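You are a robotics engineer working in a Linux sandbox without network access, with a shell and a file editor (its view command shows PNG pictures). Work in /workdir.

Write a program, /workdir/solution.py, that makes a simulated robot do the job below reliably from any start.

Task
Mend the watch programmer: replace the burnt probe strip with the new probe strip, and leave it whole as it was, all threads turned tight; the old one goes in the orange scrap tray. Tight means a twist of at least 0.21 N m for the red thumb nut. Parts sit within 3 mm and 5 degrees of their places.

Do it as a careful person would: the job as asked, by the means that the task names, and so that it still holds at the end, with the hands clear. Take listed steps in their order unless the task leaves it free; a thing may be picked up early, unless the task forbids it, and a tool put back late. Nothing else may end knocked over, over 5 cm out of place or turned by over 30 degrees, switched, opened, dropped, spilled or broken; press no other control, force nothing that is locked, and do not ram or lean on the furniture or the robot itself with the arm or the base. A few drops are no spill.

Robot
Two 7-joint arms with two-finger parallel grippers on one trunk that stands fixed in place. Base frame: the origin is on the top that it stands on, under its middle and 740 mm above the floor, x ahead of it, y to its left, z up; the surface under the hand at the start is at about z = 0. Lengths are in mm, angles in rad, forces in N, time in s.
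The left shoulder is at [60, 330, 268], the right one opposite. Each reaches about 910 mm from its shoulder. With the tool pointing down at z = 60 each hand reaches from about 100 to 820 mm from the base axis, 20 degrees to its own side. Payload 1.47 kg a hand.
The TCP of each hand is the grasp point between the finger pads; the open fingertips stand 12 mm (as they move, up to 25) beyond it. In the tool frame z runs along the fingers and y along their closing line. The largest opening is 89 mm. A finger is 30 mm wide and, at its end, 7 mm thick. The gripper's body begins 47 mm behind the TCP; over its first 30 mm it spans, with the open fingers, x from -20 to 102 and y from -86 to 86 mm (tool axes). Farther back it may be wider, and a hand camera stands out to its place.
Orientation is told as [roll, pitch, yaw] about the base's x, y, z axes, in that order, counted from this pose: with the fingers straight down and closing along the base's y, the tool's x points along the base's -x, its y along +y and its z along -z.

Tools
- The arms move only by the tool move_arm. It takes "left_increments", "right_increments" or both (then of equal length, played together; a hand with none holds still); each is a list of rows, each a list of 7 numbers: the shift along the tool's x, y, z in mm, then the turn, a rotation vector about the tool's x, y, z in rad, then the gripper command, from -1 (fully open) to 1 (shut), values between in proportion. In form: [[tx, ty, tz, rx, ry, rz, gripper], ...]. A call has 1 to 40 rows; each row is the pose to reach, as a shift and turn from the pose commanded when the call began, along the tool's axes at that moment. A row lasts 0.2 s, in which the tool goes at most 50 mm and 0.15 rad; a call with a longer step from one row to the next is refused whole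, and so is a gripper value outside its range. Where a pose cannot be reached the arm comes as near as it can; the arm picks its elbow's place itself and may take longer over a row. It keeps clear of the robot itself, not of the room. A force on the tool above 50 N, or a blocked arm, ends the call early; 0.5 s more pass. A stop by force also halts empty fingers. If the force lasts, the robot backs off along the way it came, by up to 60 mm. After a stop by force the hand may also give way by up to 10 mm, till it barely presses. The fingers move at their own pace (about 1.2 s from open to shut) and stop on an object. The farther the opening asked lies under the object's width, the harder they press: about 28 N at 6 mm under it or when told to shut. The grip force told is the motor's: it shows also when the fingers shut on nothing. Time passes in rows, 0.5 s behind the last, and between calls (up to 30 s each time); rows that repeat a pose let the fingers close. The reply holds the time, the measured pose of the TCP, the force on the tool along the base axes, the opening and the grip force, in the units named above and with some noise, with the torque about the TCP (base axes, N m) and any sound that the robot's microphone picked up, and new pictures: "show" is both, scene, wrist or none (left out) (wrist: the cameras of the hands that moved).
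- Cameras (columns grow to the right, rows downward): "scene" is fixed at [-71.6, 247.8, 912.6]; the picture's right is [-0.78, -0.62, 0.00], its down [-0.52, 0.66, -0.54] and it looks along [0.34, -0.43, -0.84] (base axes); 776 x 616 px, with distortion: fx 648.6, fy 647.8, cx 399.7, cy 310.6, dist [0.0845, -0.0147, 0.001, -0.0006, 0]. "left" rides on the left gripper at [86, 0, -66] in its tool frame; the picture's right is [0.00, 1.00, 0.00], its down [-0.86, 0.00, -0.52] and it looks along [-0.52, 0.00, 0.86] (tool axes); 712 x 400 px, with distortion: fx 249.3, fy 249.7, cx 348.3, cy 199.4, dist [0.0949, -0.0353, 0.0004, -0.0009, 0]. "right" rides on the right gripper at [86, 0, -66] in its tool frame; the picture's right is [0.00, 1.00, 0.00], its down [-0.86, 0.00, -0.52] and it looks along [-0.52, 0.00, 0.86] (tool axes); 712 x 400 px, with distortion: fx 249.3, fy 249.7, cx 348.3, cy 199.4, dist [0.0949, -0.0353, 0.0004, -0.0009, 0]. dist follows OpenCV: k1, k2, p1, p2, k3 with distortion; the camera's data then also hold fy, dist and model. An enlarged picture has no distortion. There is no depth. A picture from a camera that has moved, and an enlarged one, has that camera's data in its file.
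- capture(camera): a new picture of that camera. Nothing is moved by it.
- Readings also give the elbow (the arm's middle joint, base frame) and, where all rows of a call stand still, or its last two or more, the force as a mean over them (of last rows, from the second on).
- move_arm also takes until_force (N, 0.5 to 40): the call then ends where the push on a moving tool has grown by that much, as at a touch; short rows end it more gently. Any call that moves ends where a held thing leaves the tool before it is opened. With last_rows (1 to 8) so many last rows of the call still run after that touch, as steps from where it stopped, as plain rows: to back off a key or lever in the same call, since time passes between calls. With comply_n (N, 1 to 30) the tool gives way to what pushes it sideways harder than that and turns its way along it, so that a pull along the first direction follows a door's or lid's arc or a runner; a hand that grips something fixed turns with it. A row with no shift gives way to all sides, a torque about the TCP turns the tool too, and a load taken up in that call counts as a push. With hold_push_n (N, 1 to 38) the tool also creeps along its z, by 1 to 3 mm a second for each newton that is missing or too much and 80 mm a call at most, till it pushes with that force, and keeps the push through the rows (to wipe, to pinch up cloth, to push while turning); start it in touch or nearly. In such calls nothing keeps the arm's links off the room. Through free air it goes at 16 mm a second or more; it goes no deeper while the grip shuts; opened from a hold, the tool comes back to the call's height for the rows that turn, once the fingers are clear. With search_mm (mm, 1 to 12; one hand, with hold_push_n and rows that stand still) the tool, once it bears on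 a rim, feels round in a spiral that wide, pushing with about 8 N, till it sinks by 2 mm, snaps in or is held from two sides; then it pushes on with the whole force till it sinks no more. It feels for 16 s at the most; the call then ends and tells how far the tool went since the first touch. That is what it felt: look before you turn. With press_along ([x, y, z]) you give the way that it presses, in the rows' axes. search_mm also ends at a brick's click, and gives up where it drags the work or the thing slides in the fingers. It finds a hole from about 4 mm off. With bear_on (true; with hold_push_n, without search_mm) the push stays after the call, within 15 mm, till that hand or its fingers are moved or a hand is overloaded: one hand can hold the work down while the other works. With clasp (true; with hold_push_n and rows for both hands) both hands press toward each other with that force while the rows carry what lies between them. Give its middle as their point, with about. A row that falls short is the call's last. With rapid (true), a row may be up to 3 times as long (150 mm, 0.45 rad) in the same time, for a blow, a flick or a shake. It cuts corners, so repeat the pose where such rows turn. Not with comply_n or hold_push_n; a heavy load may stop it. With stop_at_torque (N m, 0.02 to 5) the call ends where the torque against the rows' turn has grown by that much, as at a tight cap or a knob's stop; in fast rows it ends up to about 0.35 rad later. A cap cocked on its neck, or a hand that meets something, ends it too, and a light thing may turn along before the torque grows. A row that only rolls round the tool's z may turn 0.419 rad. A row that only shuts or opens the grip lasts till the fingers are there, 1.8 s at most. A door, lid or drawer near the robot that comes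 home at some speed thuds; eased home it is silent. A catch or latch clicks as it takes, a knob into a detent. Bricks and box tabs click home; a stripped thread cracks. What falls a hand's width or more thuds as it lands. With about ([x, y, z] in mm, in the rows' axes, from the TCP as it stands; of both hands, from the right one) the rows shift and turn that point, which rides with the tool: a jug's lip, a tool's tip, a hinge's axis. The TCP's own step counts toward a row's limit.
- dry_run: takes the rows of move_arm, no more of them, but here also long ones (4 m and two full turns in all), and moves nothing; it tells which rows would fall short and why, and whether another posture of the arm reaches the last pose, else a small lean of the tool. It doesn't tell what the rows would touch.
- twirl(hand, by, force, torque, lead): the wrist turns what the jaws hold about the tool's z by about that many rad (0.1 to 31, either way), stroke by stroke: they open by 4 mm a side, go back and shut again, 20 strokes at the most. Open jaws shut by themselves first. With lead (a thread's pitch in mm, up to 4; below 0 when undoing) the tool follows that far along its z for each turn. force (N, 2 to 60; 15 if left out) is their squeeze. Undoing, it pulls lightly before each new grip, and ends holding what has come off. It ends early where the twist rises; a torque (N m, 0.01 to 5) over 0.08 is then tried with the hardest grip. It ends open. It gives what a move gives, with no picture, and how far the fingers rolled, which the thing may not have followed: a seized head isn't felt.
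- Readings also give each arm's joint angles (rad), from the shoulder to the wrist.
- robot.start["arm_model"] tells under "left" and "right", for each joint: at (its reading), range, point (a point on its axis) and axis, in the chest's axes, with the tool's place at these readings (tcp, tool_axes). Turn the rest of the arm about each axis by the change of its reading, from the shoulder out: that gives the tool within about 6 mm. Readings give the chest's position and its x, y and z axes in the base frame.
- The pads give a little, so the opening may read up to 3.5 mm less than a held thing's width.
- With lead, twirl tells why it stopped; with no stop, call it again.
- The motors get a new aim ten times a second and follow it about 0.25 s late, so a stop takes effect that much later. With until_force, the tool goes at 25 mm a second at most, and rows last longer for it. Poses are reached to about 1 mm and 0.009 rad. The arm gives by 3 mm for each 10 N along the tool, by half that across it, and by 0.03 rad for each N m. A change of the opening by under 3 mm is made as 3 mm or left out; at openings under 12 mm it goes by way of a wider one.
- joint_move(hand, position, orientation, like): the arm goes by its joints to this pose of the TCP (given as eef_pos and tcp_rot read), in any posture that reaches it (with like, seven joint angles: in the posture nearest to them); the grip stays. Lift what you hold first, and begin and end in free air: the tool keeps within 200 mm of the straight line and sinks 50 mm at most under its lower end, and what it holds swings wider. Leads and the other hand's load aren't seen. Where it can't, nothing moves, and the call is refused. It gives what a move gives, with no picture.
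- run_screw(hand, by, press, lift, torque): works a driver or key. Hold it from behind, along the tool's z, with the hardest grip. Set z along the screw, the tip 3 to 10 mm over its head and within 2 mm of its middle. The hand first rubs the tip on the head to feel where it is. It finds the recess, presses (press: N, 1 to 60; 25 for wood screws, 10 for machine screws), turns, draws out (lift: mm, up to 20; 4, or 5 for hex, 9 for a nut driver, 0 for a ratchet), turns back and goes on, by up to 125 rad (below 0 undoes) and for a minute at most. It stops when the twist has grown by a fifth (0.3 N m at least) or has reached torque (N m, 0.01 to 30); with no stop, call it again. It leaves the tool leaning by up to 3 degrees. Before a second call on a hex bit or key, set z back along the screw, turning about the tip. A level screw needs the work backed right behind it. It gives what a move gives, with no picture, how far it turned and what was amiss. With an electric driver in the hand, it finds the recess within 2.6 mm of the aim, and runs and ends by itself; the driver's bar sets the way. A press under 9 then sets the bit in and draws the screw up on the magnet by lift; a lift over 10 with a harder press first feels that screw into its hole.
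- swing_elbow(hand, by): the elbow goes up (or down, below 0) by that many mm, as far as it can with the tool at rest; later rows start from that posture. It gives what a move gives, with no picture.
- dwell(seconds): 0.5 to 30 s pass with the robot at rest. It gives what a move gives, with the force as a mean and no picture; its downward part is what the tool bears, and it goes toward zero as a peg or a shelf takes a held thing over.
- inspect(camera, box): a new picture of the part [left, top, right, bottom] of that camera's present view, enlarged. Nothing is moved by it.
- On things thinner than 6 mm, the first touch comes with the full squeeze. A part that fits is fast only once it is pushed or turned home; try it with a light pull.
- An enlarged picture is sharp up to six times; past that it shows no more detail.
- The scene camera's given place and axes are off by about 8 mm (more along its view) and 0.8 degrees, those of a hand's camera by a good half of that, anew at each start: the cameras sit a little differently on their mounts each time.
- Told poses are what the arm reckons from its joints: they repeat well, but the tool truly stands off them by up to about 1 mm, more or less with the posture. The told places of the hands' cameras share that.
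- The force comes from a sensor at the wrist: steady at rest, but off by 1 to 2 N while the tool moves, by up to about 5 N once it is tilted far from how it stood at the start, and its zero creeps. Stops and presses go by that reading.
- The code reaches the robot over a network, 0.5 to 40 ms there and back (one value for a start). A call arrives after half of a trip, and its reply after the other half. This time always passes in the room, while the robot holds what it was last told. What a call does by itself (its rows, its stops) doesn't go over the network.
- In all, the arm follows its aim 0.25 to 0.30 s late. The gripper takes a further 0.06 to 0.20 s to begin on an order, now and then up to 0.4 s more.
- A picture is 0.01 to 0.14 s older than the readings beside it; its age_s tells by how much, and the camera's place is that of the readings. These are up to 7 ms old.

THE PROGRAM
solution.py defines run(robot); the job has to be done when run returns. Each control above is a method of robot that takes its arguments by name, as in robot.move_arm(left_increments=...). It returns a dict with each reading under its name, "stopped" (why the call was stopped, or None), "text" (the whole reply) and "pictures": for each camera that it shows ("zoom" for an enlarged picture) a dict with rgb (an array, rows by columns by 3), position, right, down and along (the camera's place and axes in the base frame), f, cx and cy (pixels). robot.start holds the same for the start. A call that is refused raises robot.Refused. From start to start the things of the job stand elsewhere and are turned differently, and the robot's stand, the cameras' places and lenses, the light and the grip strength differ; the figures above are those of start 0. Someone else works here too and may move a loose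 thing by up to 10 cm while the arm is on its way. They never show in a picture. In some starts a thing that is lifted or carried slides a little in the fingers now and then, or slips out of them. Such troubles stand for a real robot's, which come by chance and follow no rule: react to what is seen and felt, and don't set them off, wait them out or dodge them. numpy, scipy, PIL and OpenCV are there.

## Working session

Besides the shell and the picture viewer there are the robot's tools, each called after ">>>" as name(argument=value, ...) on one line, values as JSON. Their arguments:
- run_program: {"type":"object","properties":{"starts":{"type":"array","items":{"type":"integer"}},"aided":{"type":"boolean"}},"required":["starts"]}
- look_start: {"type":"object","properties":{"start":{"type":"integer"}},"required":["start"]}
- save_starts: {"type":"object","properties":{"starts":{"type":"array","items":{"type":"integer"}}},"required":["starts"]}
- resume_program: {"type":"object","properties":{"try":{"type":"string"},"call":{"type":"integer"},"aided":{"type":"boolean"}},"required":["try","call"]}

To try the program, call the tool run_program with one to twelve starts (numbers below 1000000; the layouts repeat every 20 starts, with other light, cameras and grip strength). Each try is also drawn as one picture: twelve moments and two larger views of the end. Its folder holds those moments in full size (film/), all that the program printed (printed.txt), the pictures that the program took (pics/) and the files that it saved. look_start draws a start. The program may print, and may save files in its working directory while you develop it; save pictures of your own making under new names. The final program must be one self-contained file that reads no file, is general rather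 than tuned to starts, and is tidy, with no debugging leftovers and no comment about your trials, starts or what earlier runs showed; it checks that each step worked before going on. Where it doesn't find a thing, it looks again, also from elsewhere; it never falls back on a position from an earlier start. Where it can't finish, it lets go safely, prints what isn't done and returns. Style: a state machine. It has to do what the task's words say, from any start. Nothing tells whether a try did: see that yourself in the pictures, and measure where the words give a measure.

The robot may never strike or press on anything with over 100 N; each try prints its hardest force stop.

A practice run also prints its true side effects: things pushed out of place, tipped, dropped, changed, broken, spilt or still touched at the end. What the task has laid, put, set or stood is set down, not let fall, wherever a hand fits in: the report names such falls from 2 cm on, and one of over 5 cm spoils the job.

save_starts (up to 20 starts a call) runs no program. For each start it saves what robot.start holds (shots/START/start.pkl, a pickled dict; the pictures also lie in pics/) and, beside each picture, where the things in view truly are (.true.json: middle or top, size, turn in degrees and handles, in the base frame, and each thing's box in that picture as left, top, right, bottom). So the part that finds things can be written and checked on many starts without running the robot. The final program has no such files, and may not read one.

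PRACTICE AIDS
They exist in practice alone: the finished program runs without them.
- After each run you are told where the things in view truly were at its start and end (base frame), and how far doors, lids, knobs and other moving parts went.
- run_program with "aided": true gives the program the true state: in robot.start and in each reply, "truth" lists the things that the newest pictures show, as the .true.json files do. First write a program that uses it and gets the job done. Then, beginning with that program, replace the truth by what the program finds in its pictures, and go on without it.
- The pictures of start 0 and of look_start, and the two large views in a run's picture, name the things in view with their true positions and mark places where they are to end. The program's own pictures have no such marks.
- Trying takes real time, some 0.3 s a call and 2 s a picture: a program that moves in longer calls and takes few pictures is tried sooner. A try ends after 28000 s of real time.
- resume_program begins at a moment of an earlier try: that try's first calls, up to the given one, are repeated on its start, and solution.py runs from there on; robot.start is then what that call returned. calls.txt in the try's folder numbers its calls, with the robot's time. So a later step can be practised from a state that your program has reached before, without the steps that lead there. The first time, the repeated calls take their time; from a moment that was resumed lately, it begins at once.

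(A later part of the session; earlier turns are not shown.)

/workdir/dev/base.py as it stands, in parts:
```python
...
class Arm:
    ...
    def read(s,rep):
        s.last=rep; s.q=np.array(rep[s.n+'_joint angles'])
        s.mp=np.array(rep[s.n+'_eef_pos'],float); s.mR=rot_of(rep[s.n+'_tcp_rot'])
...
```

View /workdir/m0.png

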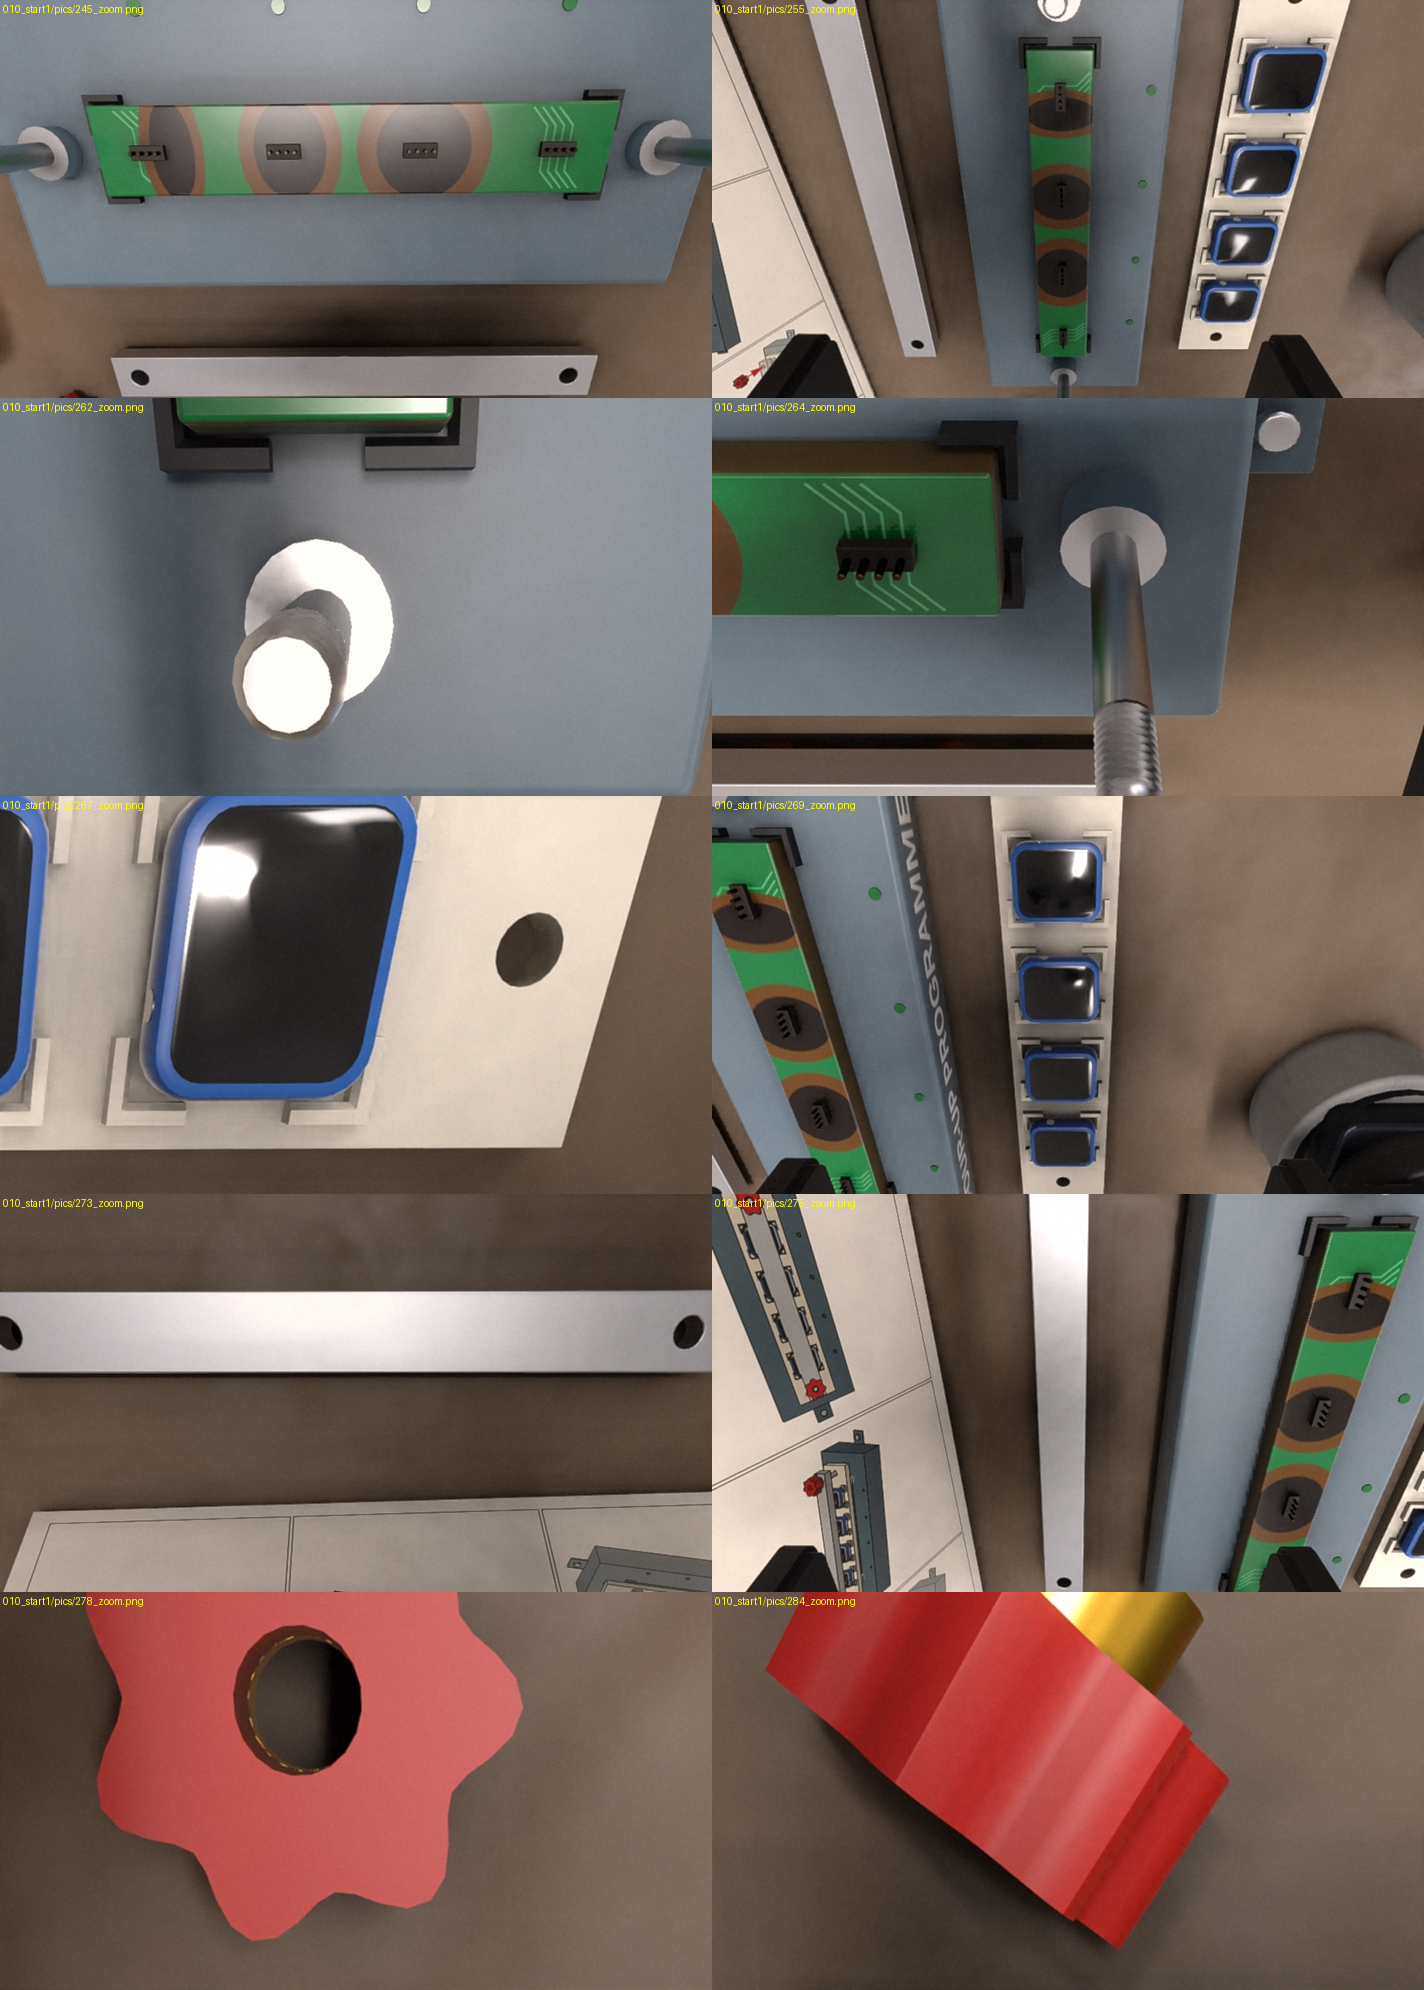

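```bash
mkdir -p /workdir/src; cd /workdir; cat > src/10_frames.py <<'E'


# ---------------------------------------------------------------- frames

UP = np.array([0.0, 0.0, 1.0])
TOOL_AT_ZERO = np.diag([-1.0, 1.0, -1.0])


def wrap(angle):
    return (angle + np.pi) % (2 * np.pi) - np.pi


def turn(rotvec):
    return Rotation.from_rotvec(np.array(rotvec, float)).as_matrix()


def rotvec(matrix):
    return Rotation.from_matrix(matrix).as_rotvec()


def frame(position=(0, 0, 0), axes=None):
    pose = np.eye(4)
    pose[:3, 3] = position
    if axes is not None:
        pose[:3, :3] = axes
    return pose


def shift(x=0.0, y=0.0, z=0.0):
    return frame((x, y, z))


def spin(x=0.0, y=0.0, z=0.0):
    return frame(axes=turn((x, y, z)))


def flat(x, y, z, yaw):
    return frame((x, y, z), turn((0, 0, yaw)))


def nudge(six):
    """The pose of a shift and a rotation vector."""
    return frame(six[:3], turn(six[3:]))


def inverse(pose):
    return frame(-pose[:3, :3].T @ pose[:3, 3], pose[:3, :3].T)


def apply(pose, points):
    return np.asarray(points, float) @ pose[:3, :3].T + pose[:3, 3]


def heading(pose):
    return np.arctan2(pose[1, 0], pose[0, 0])


def at_height(pose, z):
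    return frame((pose[0, 3], pose[1, 3], z), pose[:3, :3])


def apart(a, b):
    """Level distance between two poses or points."""
    a, b = (np.asarray(p, float) for p in (a, b))
    a, b = (p[:2, 3] if p.ndim == 2 else p[:2] for p in (a, b))
    return float(np.linalg.norm(a - b))


def downward(x, y, z, azimuth):
    """A tool pose with the fingers down and the camera on the side of the azimuth."""
    return flat(x, y, z, azimuth) @ spin(x=np.pi)


def corners(low, high):
    return np.array(list(itertools.product(*zip(low, high))), float)
E
cat > src/20_edges.py <<'E'


# ---------------------------------------------------------------- pictures and edge fitting

class Camera:
    """A camera's error on its mount: a shift and a turn in its own axes."""

    def __init__(self):
        self.error = np.zeros(6)


class View:
    """A picture, with the pose that it was taken from and the boxes that block its sight."""

    def __init__(self, picture, camera, blinds=()):
        self.rgb = np.asarray(picture["rgb"], np.float32)
        self.smooth = cv2.GaussianBlur(self.rgb, (0, 0), 0.8)
        self.size = np.array(self.rgb.shape[1::-1])
        axes = np.column_stack([picture[key] for key in ("right", "down", "along")])
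        self.told = frame(picture["position"], turn(rotvec(axes)))
        self.focal = np.array([picture["f"], picture.get("fy", picture["f"])])
        self.centre = np.array([picture["cx"], picture["cy"]]) - PIXEL_MIDDLE
        self.lens = np.array(picture.get("dist", np.zeros(5)), float)
        self.camera = camera
        self.blinds = list(blinds)

    @property
    def pose(self):
        return self.told @ nudge(self.camera.error)

    def pixels(self, local):
        """Pixels of points in the camera's axes; far off the picture for what it can't see."""
        depth = np.maximum(local[..., 2], 1e-3)
        x, y = local[..., 0] / depth, local[..., 1] / depth
        k1, k2, p1, p2, k3 = self.lens
        r2 = x * x + y * y
        bend = 1 + r2 * (k1 + r2 * (k2 + r2 * k3))
        bent = np.stack([x * bend + 2 * p1 * x * y + p2 * (r2 + 2 * x * x),
                         y * bend + 2 * p2 * x * y + p1 * (r2 + 2 * y * y)], -1)
        return np.where((r2 < 2.9)[..., None], bent * self.focal + self.centre, -1e4)

    def project(self, points):
        return self.pixels(apply(inverse(self.pose), points))

    def on_level(self, pixels, z):
        """Where the rays of these pixels meet the level z."""
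        matrix = np.array([[self.focal[0], 0, self.centre[0]], [0, self.focal[1], self.centre[1]], [0, 0, 1]])
        plain = cv2.undistortPoints(np.asarray(pixels, float).reshape(-1, 1, 2), matrix, self.lens)[:, 0]
        pose = self.pose
        rays = np.column_stack([plain, np.ones(len(plain))]) @ pose[:3, :3].T
        return pose[:3, 3] + rays * (z - pose[2, 3]) / np.minimum(rays[:, 2:], -1e-3)

    def sees(self, points, blinds=(), margin=2):
        """Which points lie in the picture with no blind (pose, low, high) in front of them."""
        pixels = self.project(points)
        clear = np.all((pixels >= margin) & (pixels < self.size - 1 - margin), -1)
        for pose, low, high in self.blinds + list(blinds):
            back = inverse(pose)
            eye = apply(back, self.pose[:3, 3])
            rays = apply(back, points) - eye
            rays[np.abs(rays) < 1e-9] = 1e-9
            near, far = (np.array(low) - eye) / rays, (np.array(high) - eye) / rays
            enter, leave = np.minimum(near, far).max(-1), np.maximum(near, far).min(-1)
            clear &= ~((enter < leave) & (enter < 1) & (leave > 0))
        return clear

    def sample(self, image, pixels):
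        return cv2.remap(image, pixels.astype(np.float32), None, cv2.INTER_LINEAR, borderMode=cv2.BORDER_REPLICATE)


class Shape:
    """A thing's visible edges, as points with a tangent and the normals of the faces that show them."""

    def __init__(self):
        self.edges = np.zeros((0, 4, 3))
        self.solids = []

    def line(self, start, end, face, other=None, spacing=4.0):
        start, end = np.array(start, float), np.array(end, float)
        length = np.linalg.norm(end - start)
        count = int(np.clip(length / spacing, 5, 24))
        rows = [(start + (end - start) * t, (end - start) / length, face, face if other is None else other)
                for t in (np.arange(count) + 1.0) / (count + 1)]
        self.edges = np.concatenate([self.edges, np.array(rows, float)])
        return self

    def loop(self, points, face=UP):
        """A closed, smooth outline of a flat face."""
        tangents = np.roll(points, -1, 0) - np.roll(points, 1, 0)
        tangents /= np.linalg.norm(tangents, axis=1)[:, None]
        faces = np.tile(face, (len(points), 1))
        self.edges = np.concatenate([self.edges, np.stack([points, tangents, faces, faces], 1)])
        return self

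    def circle(self, x, y, z, radius, count=12, face=UP):
        angles = np.arange(count) * 2 * np.pi / count
        return self.loop(np.column_stack([x + radius * np.cos(angles), y + radius * np.sin(angles),
                                          np.full(count, z)]), face)

    def solid(self, low, high):
        self.solids.append((np.array(low) + 0.3, np.array(high) - 0.3))
        return self

    def block(self, length, width, foot, top, foot_edges=True):
        ring = np.array([(-1, -1, 0), (1, -1, 0), (1, 1, 0), (-1, 1, 0)]) * (length / 2, width / 2, 0)
        for start, end in zip(ring, np.roll(ring, -1, 0)):
            outward = (start + end) / np.linalg.norm(start + end)
            self.line(start + top * UP, end + top * UP, UP, outward)
            if foot_edges:
                self.line(start + foot * UP, end + foot * UP, outward, spacing=12.0)
        return self.solid((-length / 2, -width / 2, foot), (length / 2, width / 2, top))

    def add(self, other, x=0.0, z=0.0):
        edges = other.edges.copy()
        edges[:, 0] += (x, 0, z)
        self.edges = np.concatenate([self.edges, edges])
        self.solids += [(low + (x, 0, z), high + (x, 0, z)) for low, high in other.solids]
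        return self


class Scan:
    """How sharp the picture's steps are across each visible edge point, up to reach mm from it."""

    STEP = 0.5

    def __init__(self, view, shape, pose, reach):
        self.view = view
        points = apply(pose, shape.edges[:, 0])
        tangents, faces, others = (shape.edges[:, k] @ pose[:3, :3].T for k in (1, 2, 3))
        sight = view.pose[:3, 3] - points
        distance = np.linalg.norm(sight, axis=1)
        facing = np.maximum((sight * faces).sum(1), (sight * others).sum(1)) / distance
        keep = (facing > 0.12) & view.sees(points, [(pose, *solid) for solid in shape.solids], margin=4)
        self.count = int(keep.sum())
        if not self.count:
            return
        self.local = shape.edges[keep, 0]
        self.origin = view.project(points[keep])
        along = view.project(points[keep] + 0.2 * tangents[keep]) - self.origin
        along /= np.linalg.norm(along, axis=1)[:, None] + 1e-9
        self.across = along[:, ::-1] * (1, -1)
        self.scale = view.focal[0] / apply(inverse(view.pose), points[keep])[:, 2]
        self.half = int(min(reach * self.scale.max() + 3, 90) / self.STEP)
        self.offsets = np.arange(-self.half, self.half + 1) * self.STEP
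        pixels = self.origin[:, None] + self.across[:, None] * self.offsets[:, None]
        colours = sum(view.sample(view.smooth, pixels + side * along[:, None]) for side in (-1.5, 0, 1.5)) / 3
        self.steps = np.linalg.norm(np.gradient(colours, self.STEP, axis=1), axis=2)

    def offset(self, pose, error):
        """How far across its edge each point lies, in pixels, with this pose and camera error."""
        local = apply(inverse(self.view.told @ nudge(error)) @ pose, self.local)
        return ((self.view.pixels(local) - self.origin) * self.across).sum(1)

    def slopes(self, pose, of_camera=False):
        error = self.view.camera.error
        tiny = np.diag([1e-2] * 3 + [1e-4] * 3)
        moved = [self.offset(pose, error + d) if of_camera else self.offset(pose @ nudge(d), error) for d in tiny]
        return (np.column_stack(moved) - self.offset(pose, error)[:, None]) / tiny.diagonal()

    def peaks(self):
        inner = self.steps[:, 1:-1]
        tops = (inner >= self.steps[:, :-2]) & (inner > self.steps[:, 2:]) & (inner > 2.5)
        return np.pad(np.where(tops, inner / (inner + 8), 0), ((0, 0), (1, 1)))

    def match(self, tolerance):
        """The likeliest step near each point: its offset in pixels and a weight."""
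        width = np.maximum(tolerance * self.scale, 0.8)[:, None]
        merit = self.peaks() * np.exp(-0.5 * (self.offsets / width) ** 2)
        rows, best = np.arange(self.count), np.clip(merit.argmax(1), 1, 2 * self.half - 1)
        before, top, after = (self.steps[rows, best + k] for k in (-1, 0, 1))
        finer = np.clip(0.5 * (before - after) / np.minimum(before - 2 * top + after, -1e-6), -1, 1)
        return self.offsets[best] + finer * self.STEP, merit[rows, best]


def vote(shape, pose, views, spans, pitch=1.5):
    """The pose, on a grid of spans about the given one, that lays most edges on steps of the pictures."""
    lever = np.abs(shape.edges[:, 0, :2]).max()
    units = [pitch] * 3 + [pitch / lever] * 3
    axes = [np.arange(-round(span / unit), round(span / unit) + 1) * unit for span, unit in zip(spans, units)]
    grid = np.stack(np.meshgrid(*axes, indexing="ij"), -1).reshape(-1, 6).astype(np.float32)
    reach = max(spans[:3]) + lever * max(spans[3:]) + pitch
    votes = np.zeros(len(grid))
    for view in views:
        scan = Scan(view, shape, pose, reach)
        if not scan.count:
            continue
        blur = 0.6 * pitch * np.median(scan.scale) / scan.STEP
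        lobe = -0.5 * (np.arange(-int(2 * blur) - 1, int(2 * blur) + 2) / blur) ** 2
        merit = np.exp(ndimage.grey_dilation(np.log(scan.peaks() + 1e-6), structure=lobe[None]))
        for row, slope in zip(merit, scan.slopes(pose).astype(np.float32)):
            votes += row[np.clip(np.rint(grid @ slope / scan.STEP).astype(int) + scan.half, 0, 2 * scan.half)]
    return pose @ nudge(grid[np.argmax(votes - 1e-3 * np.abs(grid / units).sum(1))])


def refine(shape, pose, views, freedom, tolerances=(1.5, 1.0, 0.6, 0.4), camera=None, seeds=None):
    """Fit the pose to the edges, and with a camera its error too. Gives the pose and the share that fits.

    freedom holds the pose's expected errors in its own axes; seeds, a pose for each view to start matching from.
    """
    doubt = np.r_[np.maximum(freedom, 1e-7), MOUNT_DOUBT if camera else np.full(6, 1e-7)]
    change = np.r_[np.zeros(6), camera.error if camera else np.zeros(6)]
    share = 0.0
    for tolerance in tolerances:
        scans = [Scan(view, shape, seed, 3 * tolerance) for view, seed in zip(views, seeds or [pose] * len(views))]
        found = [(scan, *scan.match(tolerance)) for scan in scans if scan.count]
        if not found:
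            return pose, 0.0
        for sweep in range(4):
            normal, pull, fits = np.diag(doubt ** -2.0), -change / doubt ** 2, []
            for scan, offsets, merit in found:
                miss = offsets - scan.offset(pose, scan.view.camera.error)
                slopes = np.hstack([scan.slopes(pose),
                                    scan.slopes(pose, True) if camera else np.zeros((scan.count, 6))])
                width = np.maximum(0.5 * tolerance * scan.scale, 0.4) * (30 if seeds and sweep == 0 else 1)
                weight = merit / (1 + (miss / width) ** 2) / np.maximum(0.5 * scan.scale, 1.0) ** 2
                normal += slopes.T @ (slopes * weight[:, None])
                pull += slopes.T @ (weight * miss)
                fits.append((merit > 0.05) & (np.abs(miss) < np.maximum(0.6 * scan.scale, 0.8)))
            step = np.linalg.solve(normal, pull)
            change += step
            pose = pose @ nudge(step[:6])
            if camera:
                camera.error = change[6:].copy()
        seeds, share = None, float(np.concatenate(fits).mean())
    return pose, share
E
cat > dev/lib.py <<'E'
import itertools, json, glob, pickle, sys
import cv2, numpy as np
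from scipy import ndimage
from scipy.spatial.transform import Rotation
np.set_printoptions(precision=3,suppress=True,linewidth=160)
PIXEL_MIDDLE=0.5
MOUNT_DOUBT=np.array([4,4,4,.008,.008,.008])
for f in ('10_frames','20_edges'): exec(open(f'/workdir/src/{f}.py').read())
def loadpic(path):
    p=json.load(open(path.replace('.png','.json'))); p['rgb']=cv2.imread(path)[...,::-1].copy(); return p
def overlay(view,items,sc=1):
    im=cv2.resize(view.rgb.astype('u1')[...,::-1],None,fx=sc,fy=sc,interpolation=cv2.INTER_CUBIC)
    for shape,pose in items:
        s=Scan(view,shape,pose,1)
        if s.count:
            for u in s.origin: cv2.circle(im,tuple(np.rint(((u+.5)*sc-.5)*16).astype(int)),16,(0,255,255),-1,cv2.LINE_AA,4)
    return im
def tile(ims,cols,out):
    h=max(i.shape[0] for i in ims); w=max(i.shape[1] for i in ims)
    W=np.zeros((h*((len(ims)+cols-1)//cols),w*cols,3),'u1')
    for k,i in enumerate(ims): W[k//cols*h:k//cols*h+i.shape[0],k%cols*w:k%cols*w+i.shape[1]]=i
    cv2.imwrite(out,W)
def ortho(view,pose,xr,yr,z,res):
    X,Y=np.meshgrid(np.arange(xr[0],xr[1],res),np.arange(yr[1],yr[0],-res))
    return view.sample(view.rgb,view.project(apply(pose,np.dstack([X,Y,X*0+z])))).astype('u1')[...,::-1].copy()
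E
cat > dev/t1.py <<'E'
exec(open('/workdir/dev/lib.py').read())
P='runs/010_start1/pics/'
cam=Camera()
# pixel convention: plain picture against its enlargement
for a,b in (('244_left','246_zoom'),('250_left','253_zoom'),('265_left','267_zoom'),('254_left','256_zoom')):
    va,vb=View(loadpic(P+a+'.png'),cam),View(loadpic(P+b+'.png'),cam)
    U=np.dstack(np.meshgrid(np.arange(vb.size[0]),np.arange(vb.size[1]))).astype(float)
    loc=np.dstack([(U-vb.centre)/vb.focal,np.ones(U.shape[:2])])
    w=va.sample(va.rgb,va.pixels(loc)).mean(2); z=cv2.GaussianBlur(vb.rgb.mean(2),(0,0),vb.focal[0]/va.focal[0]*.8)
    M=np.eye(2,3,dtype='f4'); _,M=cv2.findTransformECC(z,w,M,cv2.MOTION_TRANSLATION)
    print(vb.focal[0]/va.focal[0],vb.size,M[:,2]/(vb.focal[0]/va.focal[0]))
plate=Shape().block(256,54,0,8).circle(115,0,8,5).circle(-115,0,8,5)
views=[View(loadpic(f),cam) for f in sorted(glob.glob(P+'*zoom.png'))]
p0=flat(164,-54.5,0,-np.pi/2)
vs=[View(loadpic(P+n+'.png'),cam) for n in ('244_left','250_left','254_left','265_left','268_left','255_zoom','266_zoom','269_zoom','267_zoom')]
seeds=[]
for v in vs:
    p=vote(plate,p0,[v],(8,8,5,0,0,.025)); p,s=refine(plate,p,[v],(5,5,5,.01,.01,.02)); seeds.append(p); print(p[:3,3],s)
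p,s=refine(plate,p0,vs,(9,9,0,0,0,.05),camera=cam,seeds=seeds,tolerances=(1,1,.6,.4,.4))
print(p[:3,3],heading(p),s,cam.error)
pickle.dump(cam.error,open('dev/cam1.pkl','wb'))
D=flat(280,-55,0,-np.pi/2)
def og(n,xr,yr,z,res,pose=D):
    im=ortho(View(loadpic(P+n+'.png'),cam),pose,xr,yr,z,res)
    for x in range(int(np.ceil(xr[0]/5)*5),xr[1],5):
        u=int((x-xr[0])/res); cv2.line(im,(u,0),(u,8),(0,255,255)); 
        if x%10==0: cv2.putText(im,str(x),(u-10,20),0,.35,(0,255,255))
    for y in range(int(np.ceil(yr[0]/5)*5),yr[1],5):
        u=int((yr[1]-y)/res); cv2.line(im,(0,u),(8,u),(0,255,255)); 
        if y%10==0: cv2.putText(im,str(y),(10,u+4),0,.35,(0,255,255))
    cv2.putText(im,f'{n} z{z}',(60,im.shape[0]-8),0,.5,(0,255,255))
    return im
tile([og('244_left',(-175,175),(-70,70),35,.45),og('250_left',(-175,175),(-70,70),35,.45),
      og('246_zoom',(-130,-70),(-25,25),40,.1),og('252_zoom',(-130,-70),(-25,25),40,.1),
      og('262_zoom',(-130,-85),(-25,25),40,.1),og('264_zoom',(-130,-70),(-25,25),40,.1)],2,'m0.png')
E
python3 dev/t1.py
```

```text
5.1572402727637385 [712 398] [-0.018 -0.269]
5.1572402727637385 [712 398] [-0.021  0.019]
5.192539109506618 [712 398] [0.109 0.047]
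5.133975130365022 [712 398] [-0.074 -0.021]
[164.  -54.5   0. ] 0.0
[164.943 -56.058   4.315] 0.7226890756302521
[162.736 -60.663  -1.523] 0.6890756302521008
[160.809 -47.274  -2.985] 0.5714285714285714
[166.873 -48.558   4.357] 0.4897959183673469
[161.41  -48.371   3.91 ] 0.6792452830188679
[160.886 -46.888  -3.321] 0.5955056179775281
[165.723 -49.355  -5.564] 0.46153846153846156
[159.977 -53.518   7.602] 0.967741935483871
[164.251 -51.478  -0.   ] -1.5599180245255446 0.4231311706629055 [ 6.607  4.491  7.725  0.015 -0.018 -0.014]
```

View /workdir/m0.png

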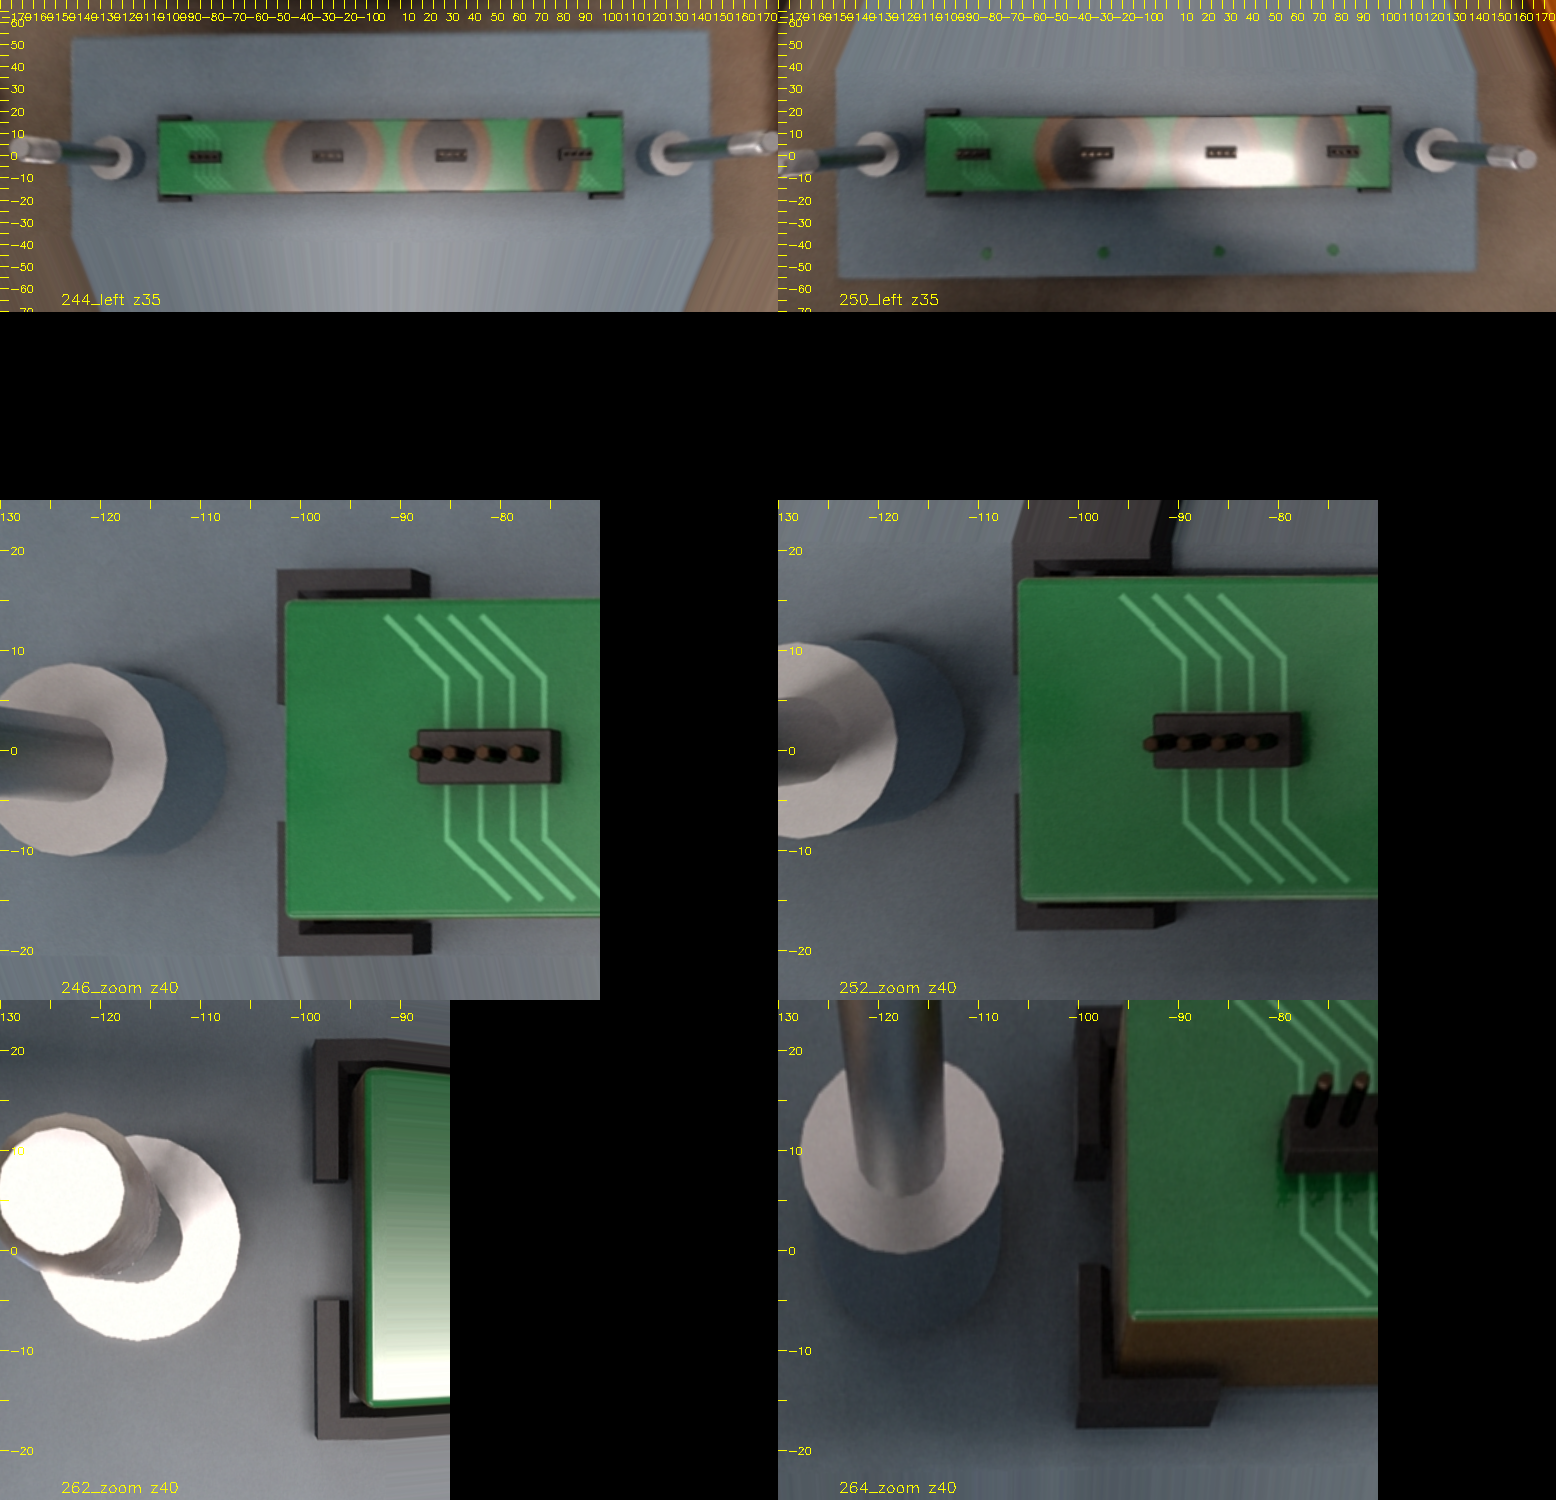

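```bash
cd /workdir; cat > dev/t2.py <<'E'
exec(open('/workdir/dev/lib.py').read())
P='runs/010_start1/pics/'
cam=Camera()
plate=Shape().block(256,54,0,8).circle(115,0,8,5).circle(-115,0,8,5)
p0=flat(164,-54.5,0,-np.pi/2)
vs=[View(loadpic(P+n+'.png'),cam) for n in ('250_left','265_left','268_left','255_zoom','266_zoom','269_zoom')]
ims=[]
for v in vs:
    p=vote(plate,p0,[v],(12,12,7,0,0,.025)); p,s=refine(plate,p,[v],(5,5,5,.01,.01,.02)); print(p[:3,3],rotvec((inverse(p0)@p)[:3,:3]),s)
    ims.append(overlay(v,[(plate,p)]))
tile(ims,2,'m0.png')
E
python3 dev/t2.py
```

```text
[164.943 -56.058   4.315] [ 0.003 -0.     0.005] 0.7226890756302521
[160.942 -65.546  -3.436] [0.    0.001 0.005] 0.5510204081632653
[169.14  -50.887   6.655] [-0.    -0.001  0.005] 0.5102040816326531
[161.639 -40.621  -3.324] [0.001 0.004 0.008] 0.6218487394957983
[160.886 -46.888  -3.321] [0.    0.001 0.006] 0.5955056179775281
[165.307 -62.717 -10.09 ] [-0.001  0.003  0.007] 0.6231884057971014
```

View /workdir/m0.png

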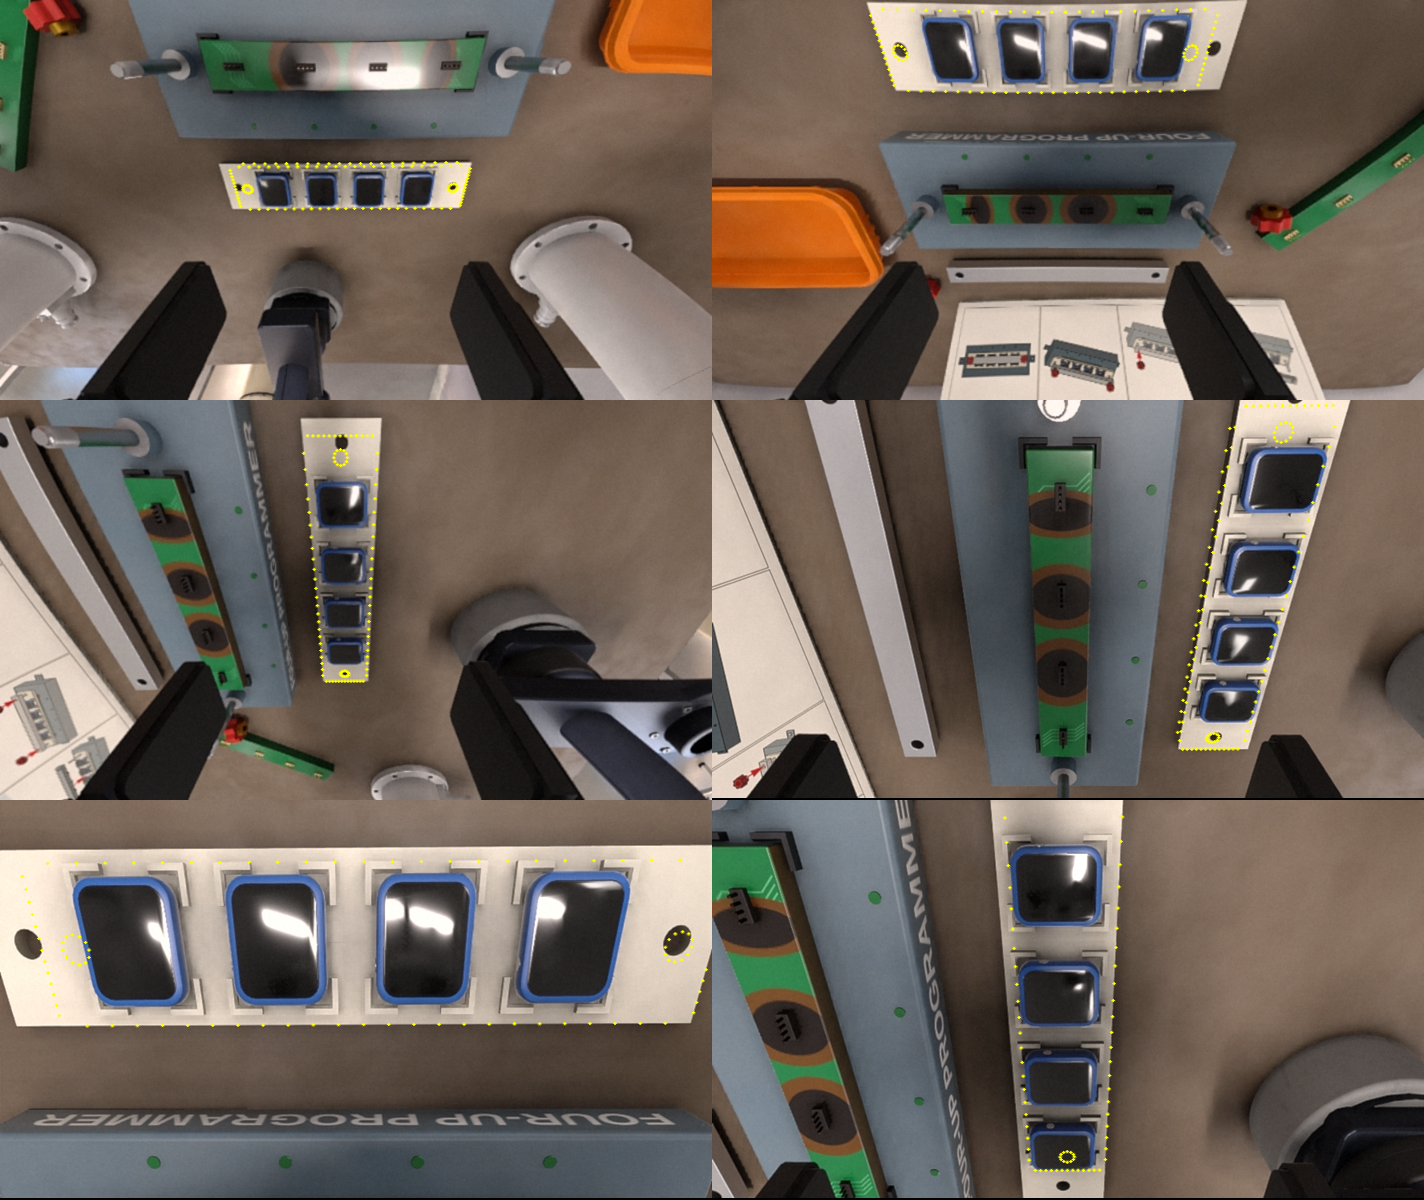

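```bash
cd /workdir; python3 - <<'E'
s=open('dev/t1.py').read()
a=s.index('# pixel conv'); b=s.index('plate=Shape')
s=s[:a]+s[b:]
s=s.replace("p=vote(plate,p0,[v],(8,8,5,0,0,.025));","p=vote(plate,p0,[v],(18,18,21,0,0,.025),3); p=vote(plate,p,[v],(4,4,6,0,0,.015));").replace("'244_left','250_left'","'250_left'").replace(",'267_zoom')]\nseeds",")]\nseeds")
s=s.replace("""      og('246_zoom',(-130,-70),(-25,25),40,.1),og('252_zoom',(-130,-70),(-25,25),40,.1),
      og('262_zoom',(-130,-85),(-25,25),40,.1),og('264_zoom',(-130,-70),(-25,25),40,.1)]""","""      og('246_zoom',(-130,-70),(-25,25),40,.125),og('252_zoom',(-130,-70),(-25,25),40,.125),
      og('262_zoom',(-130,-85),(-25,25),40,.125),og('264_zoom',(-130,-70),(-25,25),40,.125)]""")
open('dev/t1.py','w').write(s)
E
sed -i 's/MOUNT_DOUBT=.*/MOUNT_DOUBT=np.array([6,6,10,.01,.01,.01])/' dev/lib.py; python3 dev/t1.py
```

```text
[172.098 -51.223  13.757] 0.8487394957983193
[168.583 -60.493  15.442] 0.8319327731092437
[158.596 -56.041  12.65 ] 0.8170731707317073
[168.005 -60.185  14.284] 0.8469387755102041
[168.55  -61.038  15.896] 0.9230769230769231
[158.586 -56.364  12.933] 0.961038961038961
[163.583 -47.445 -24.987] 0.5641025641025641
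[165.346 -53.348   0.   ] -1.5682631210328277 0.8722741433021807 [ 4.114  0.968 15.445  0.009 -0.006  0.001]
```

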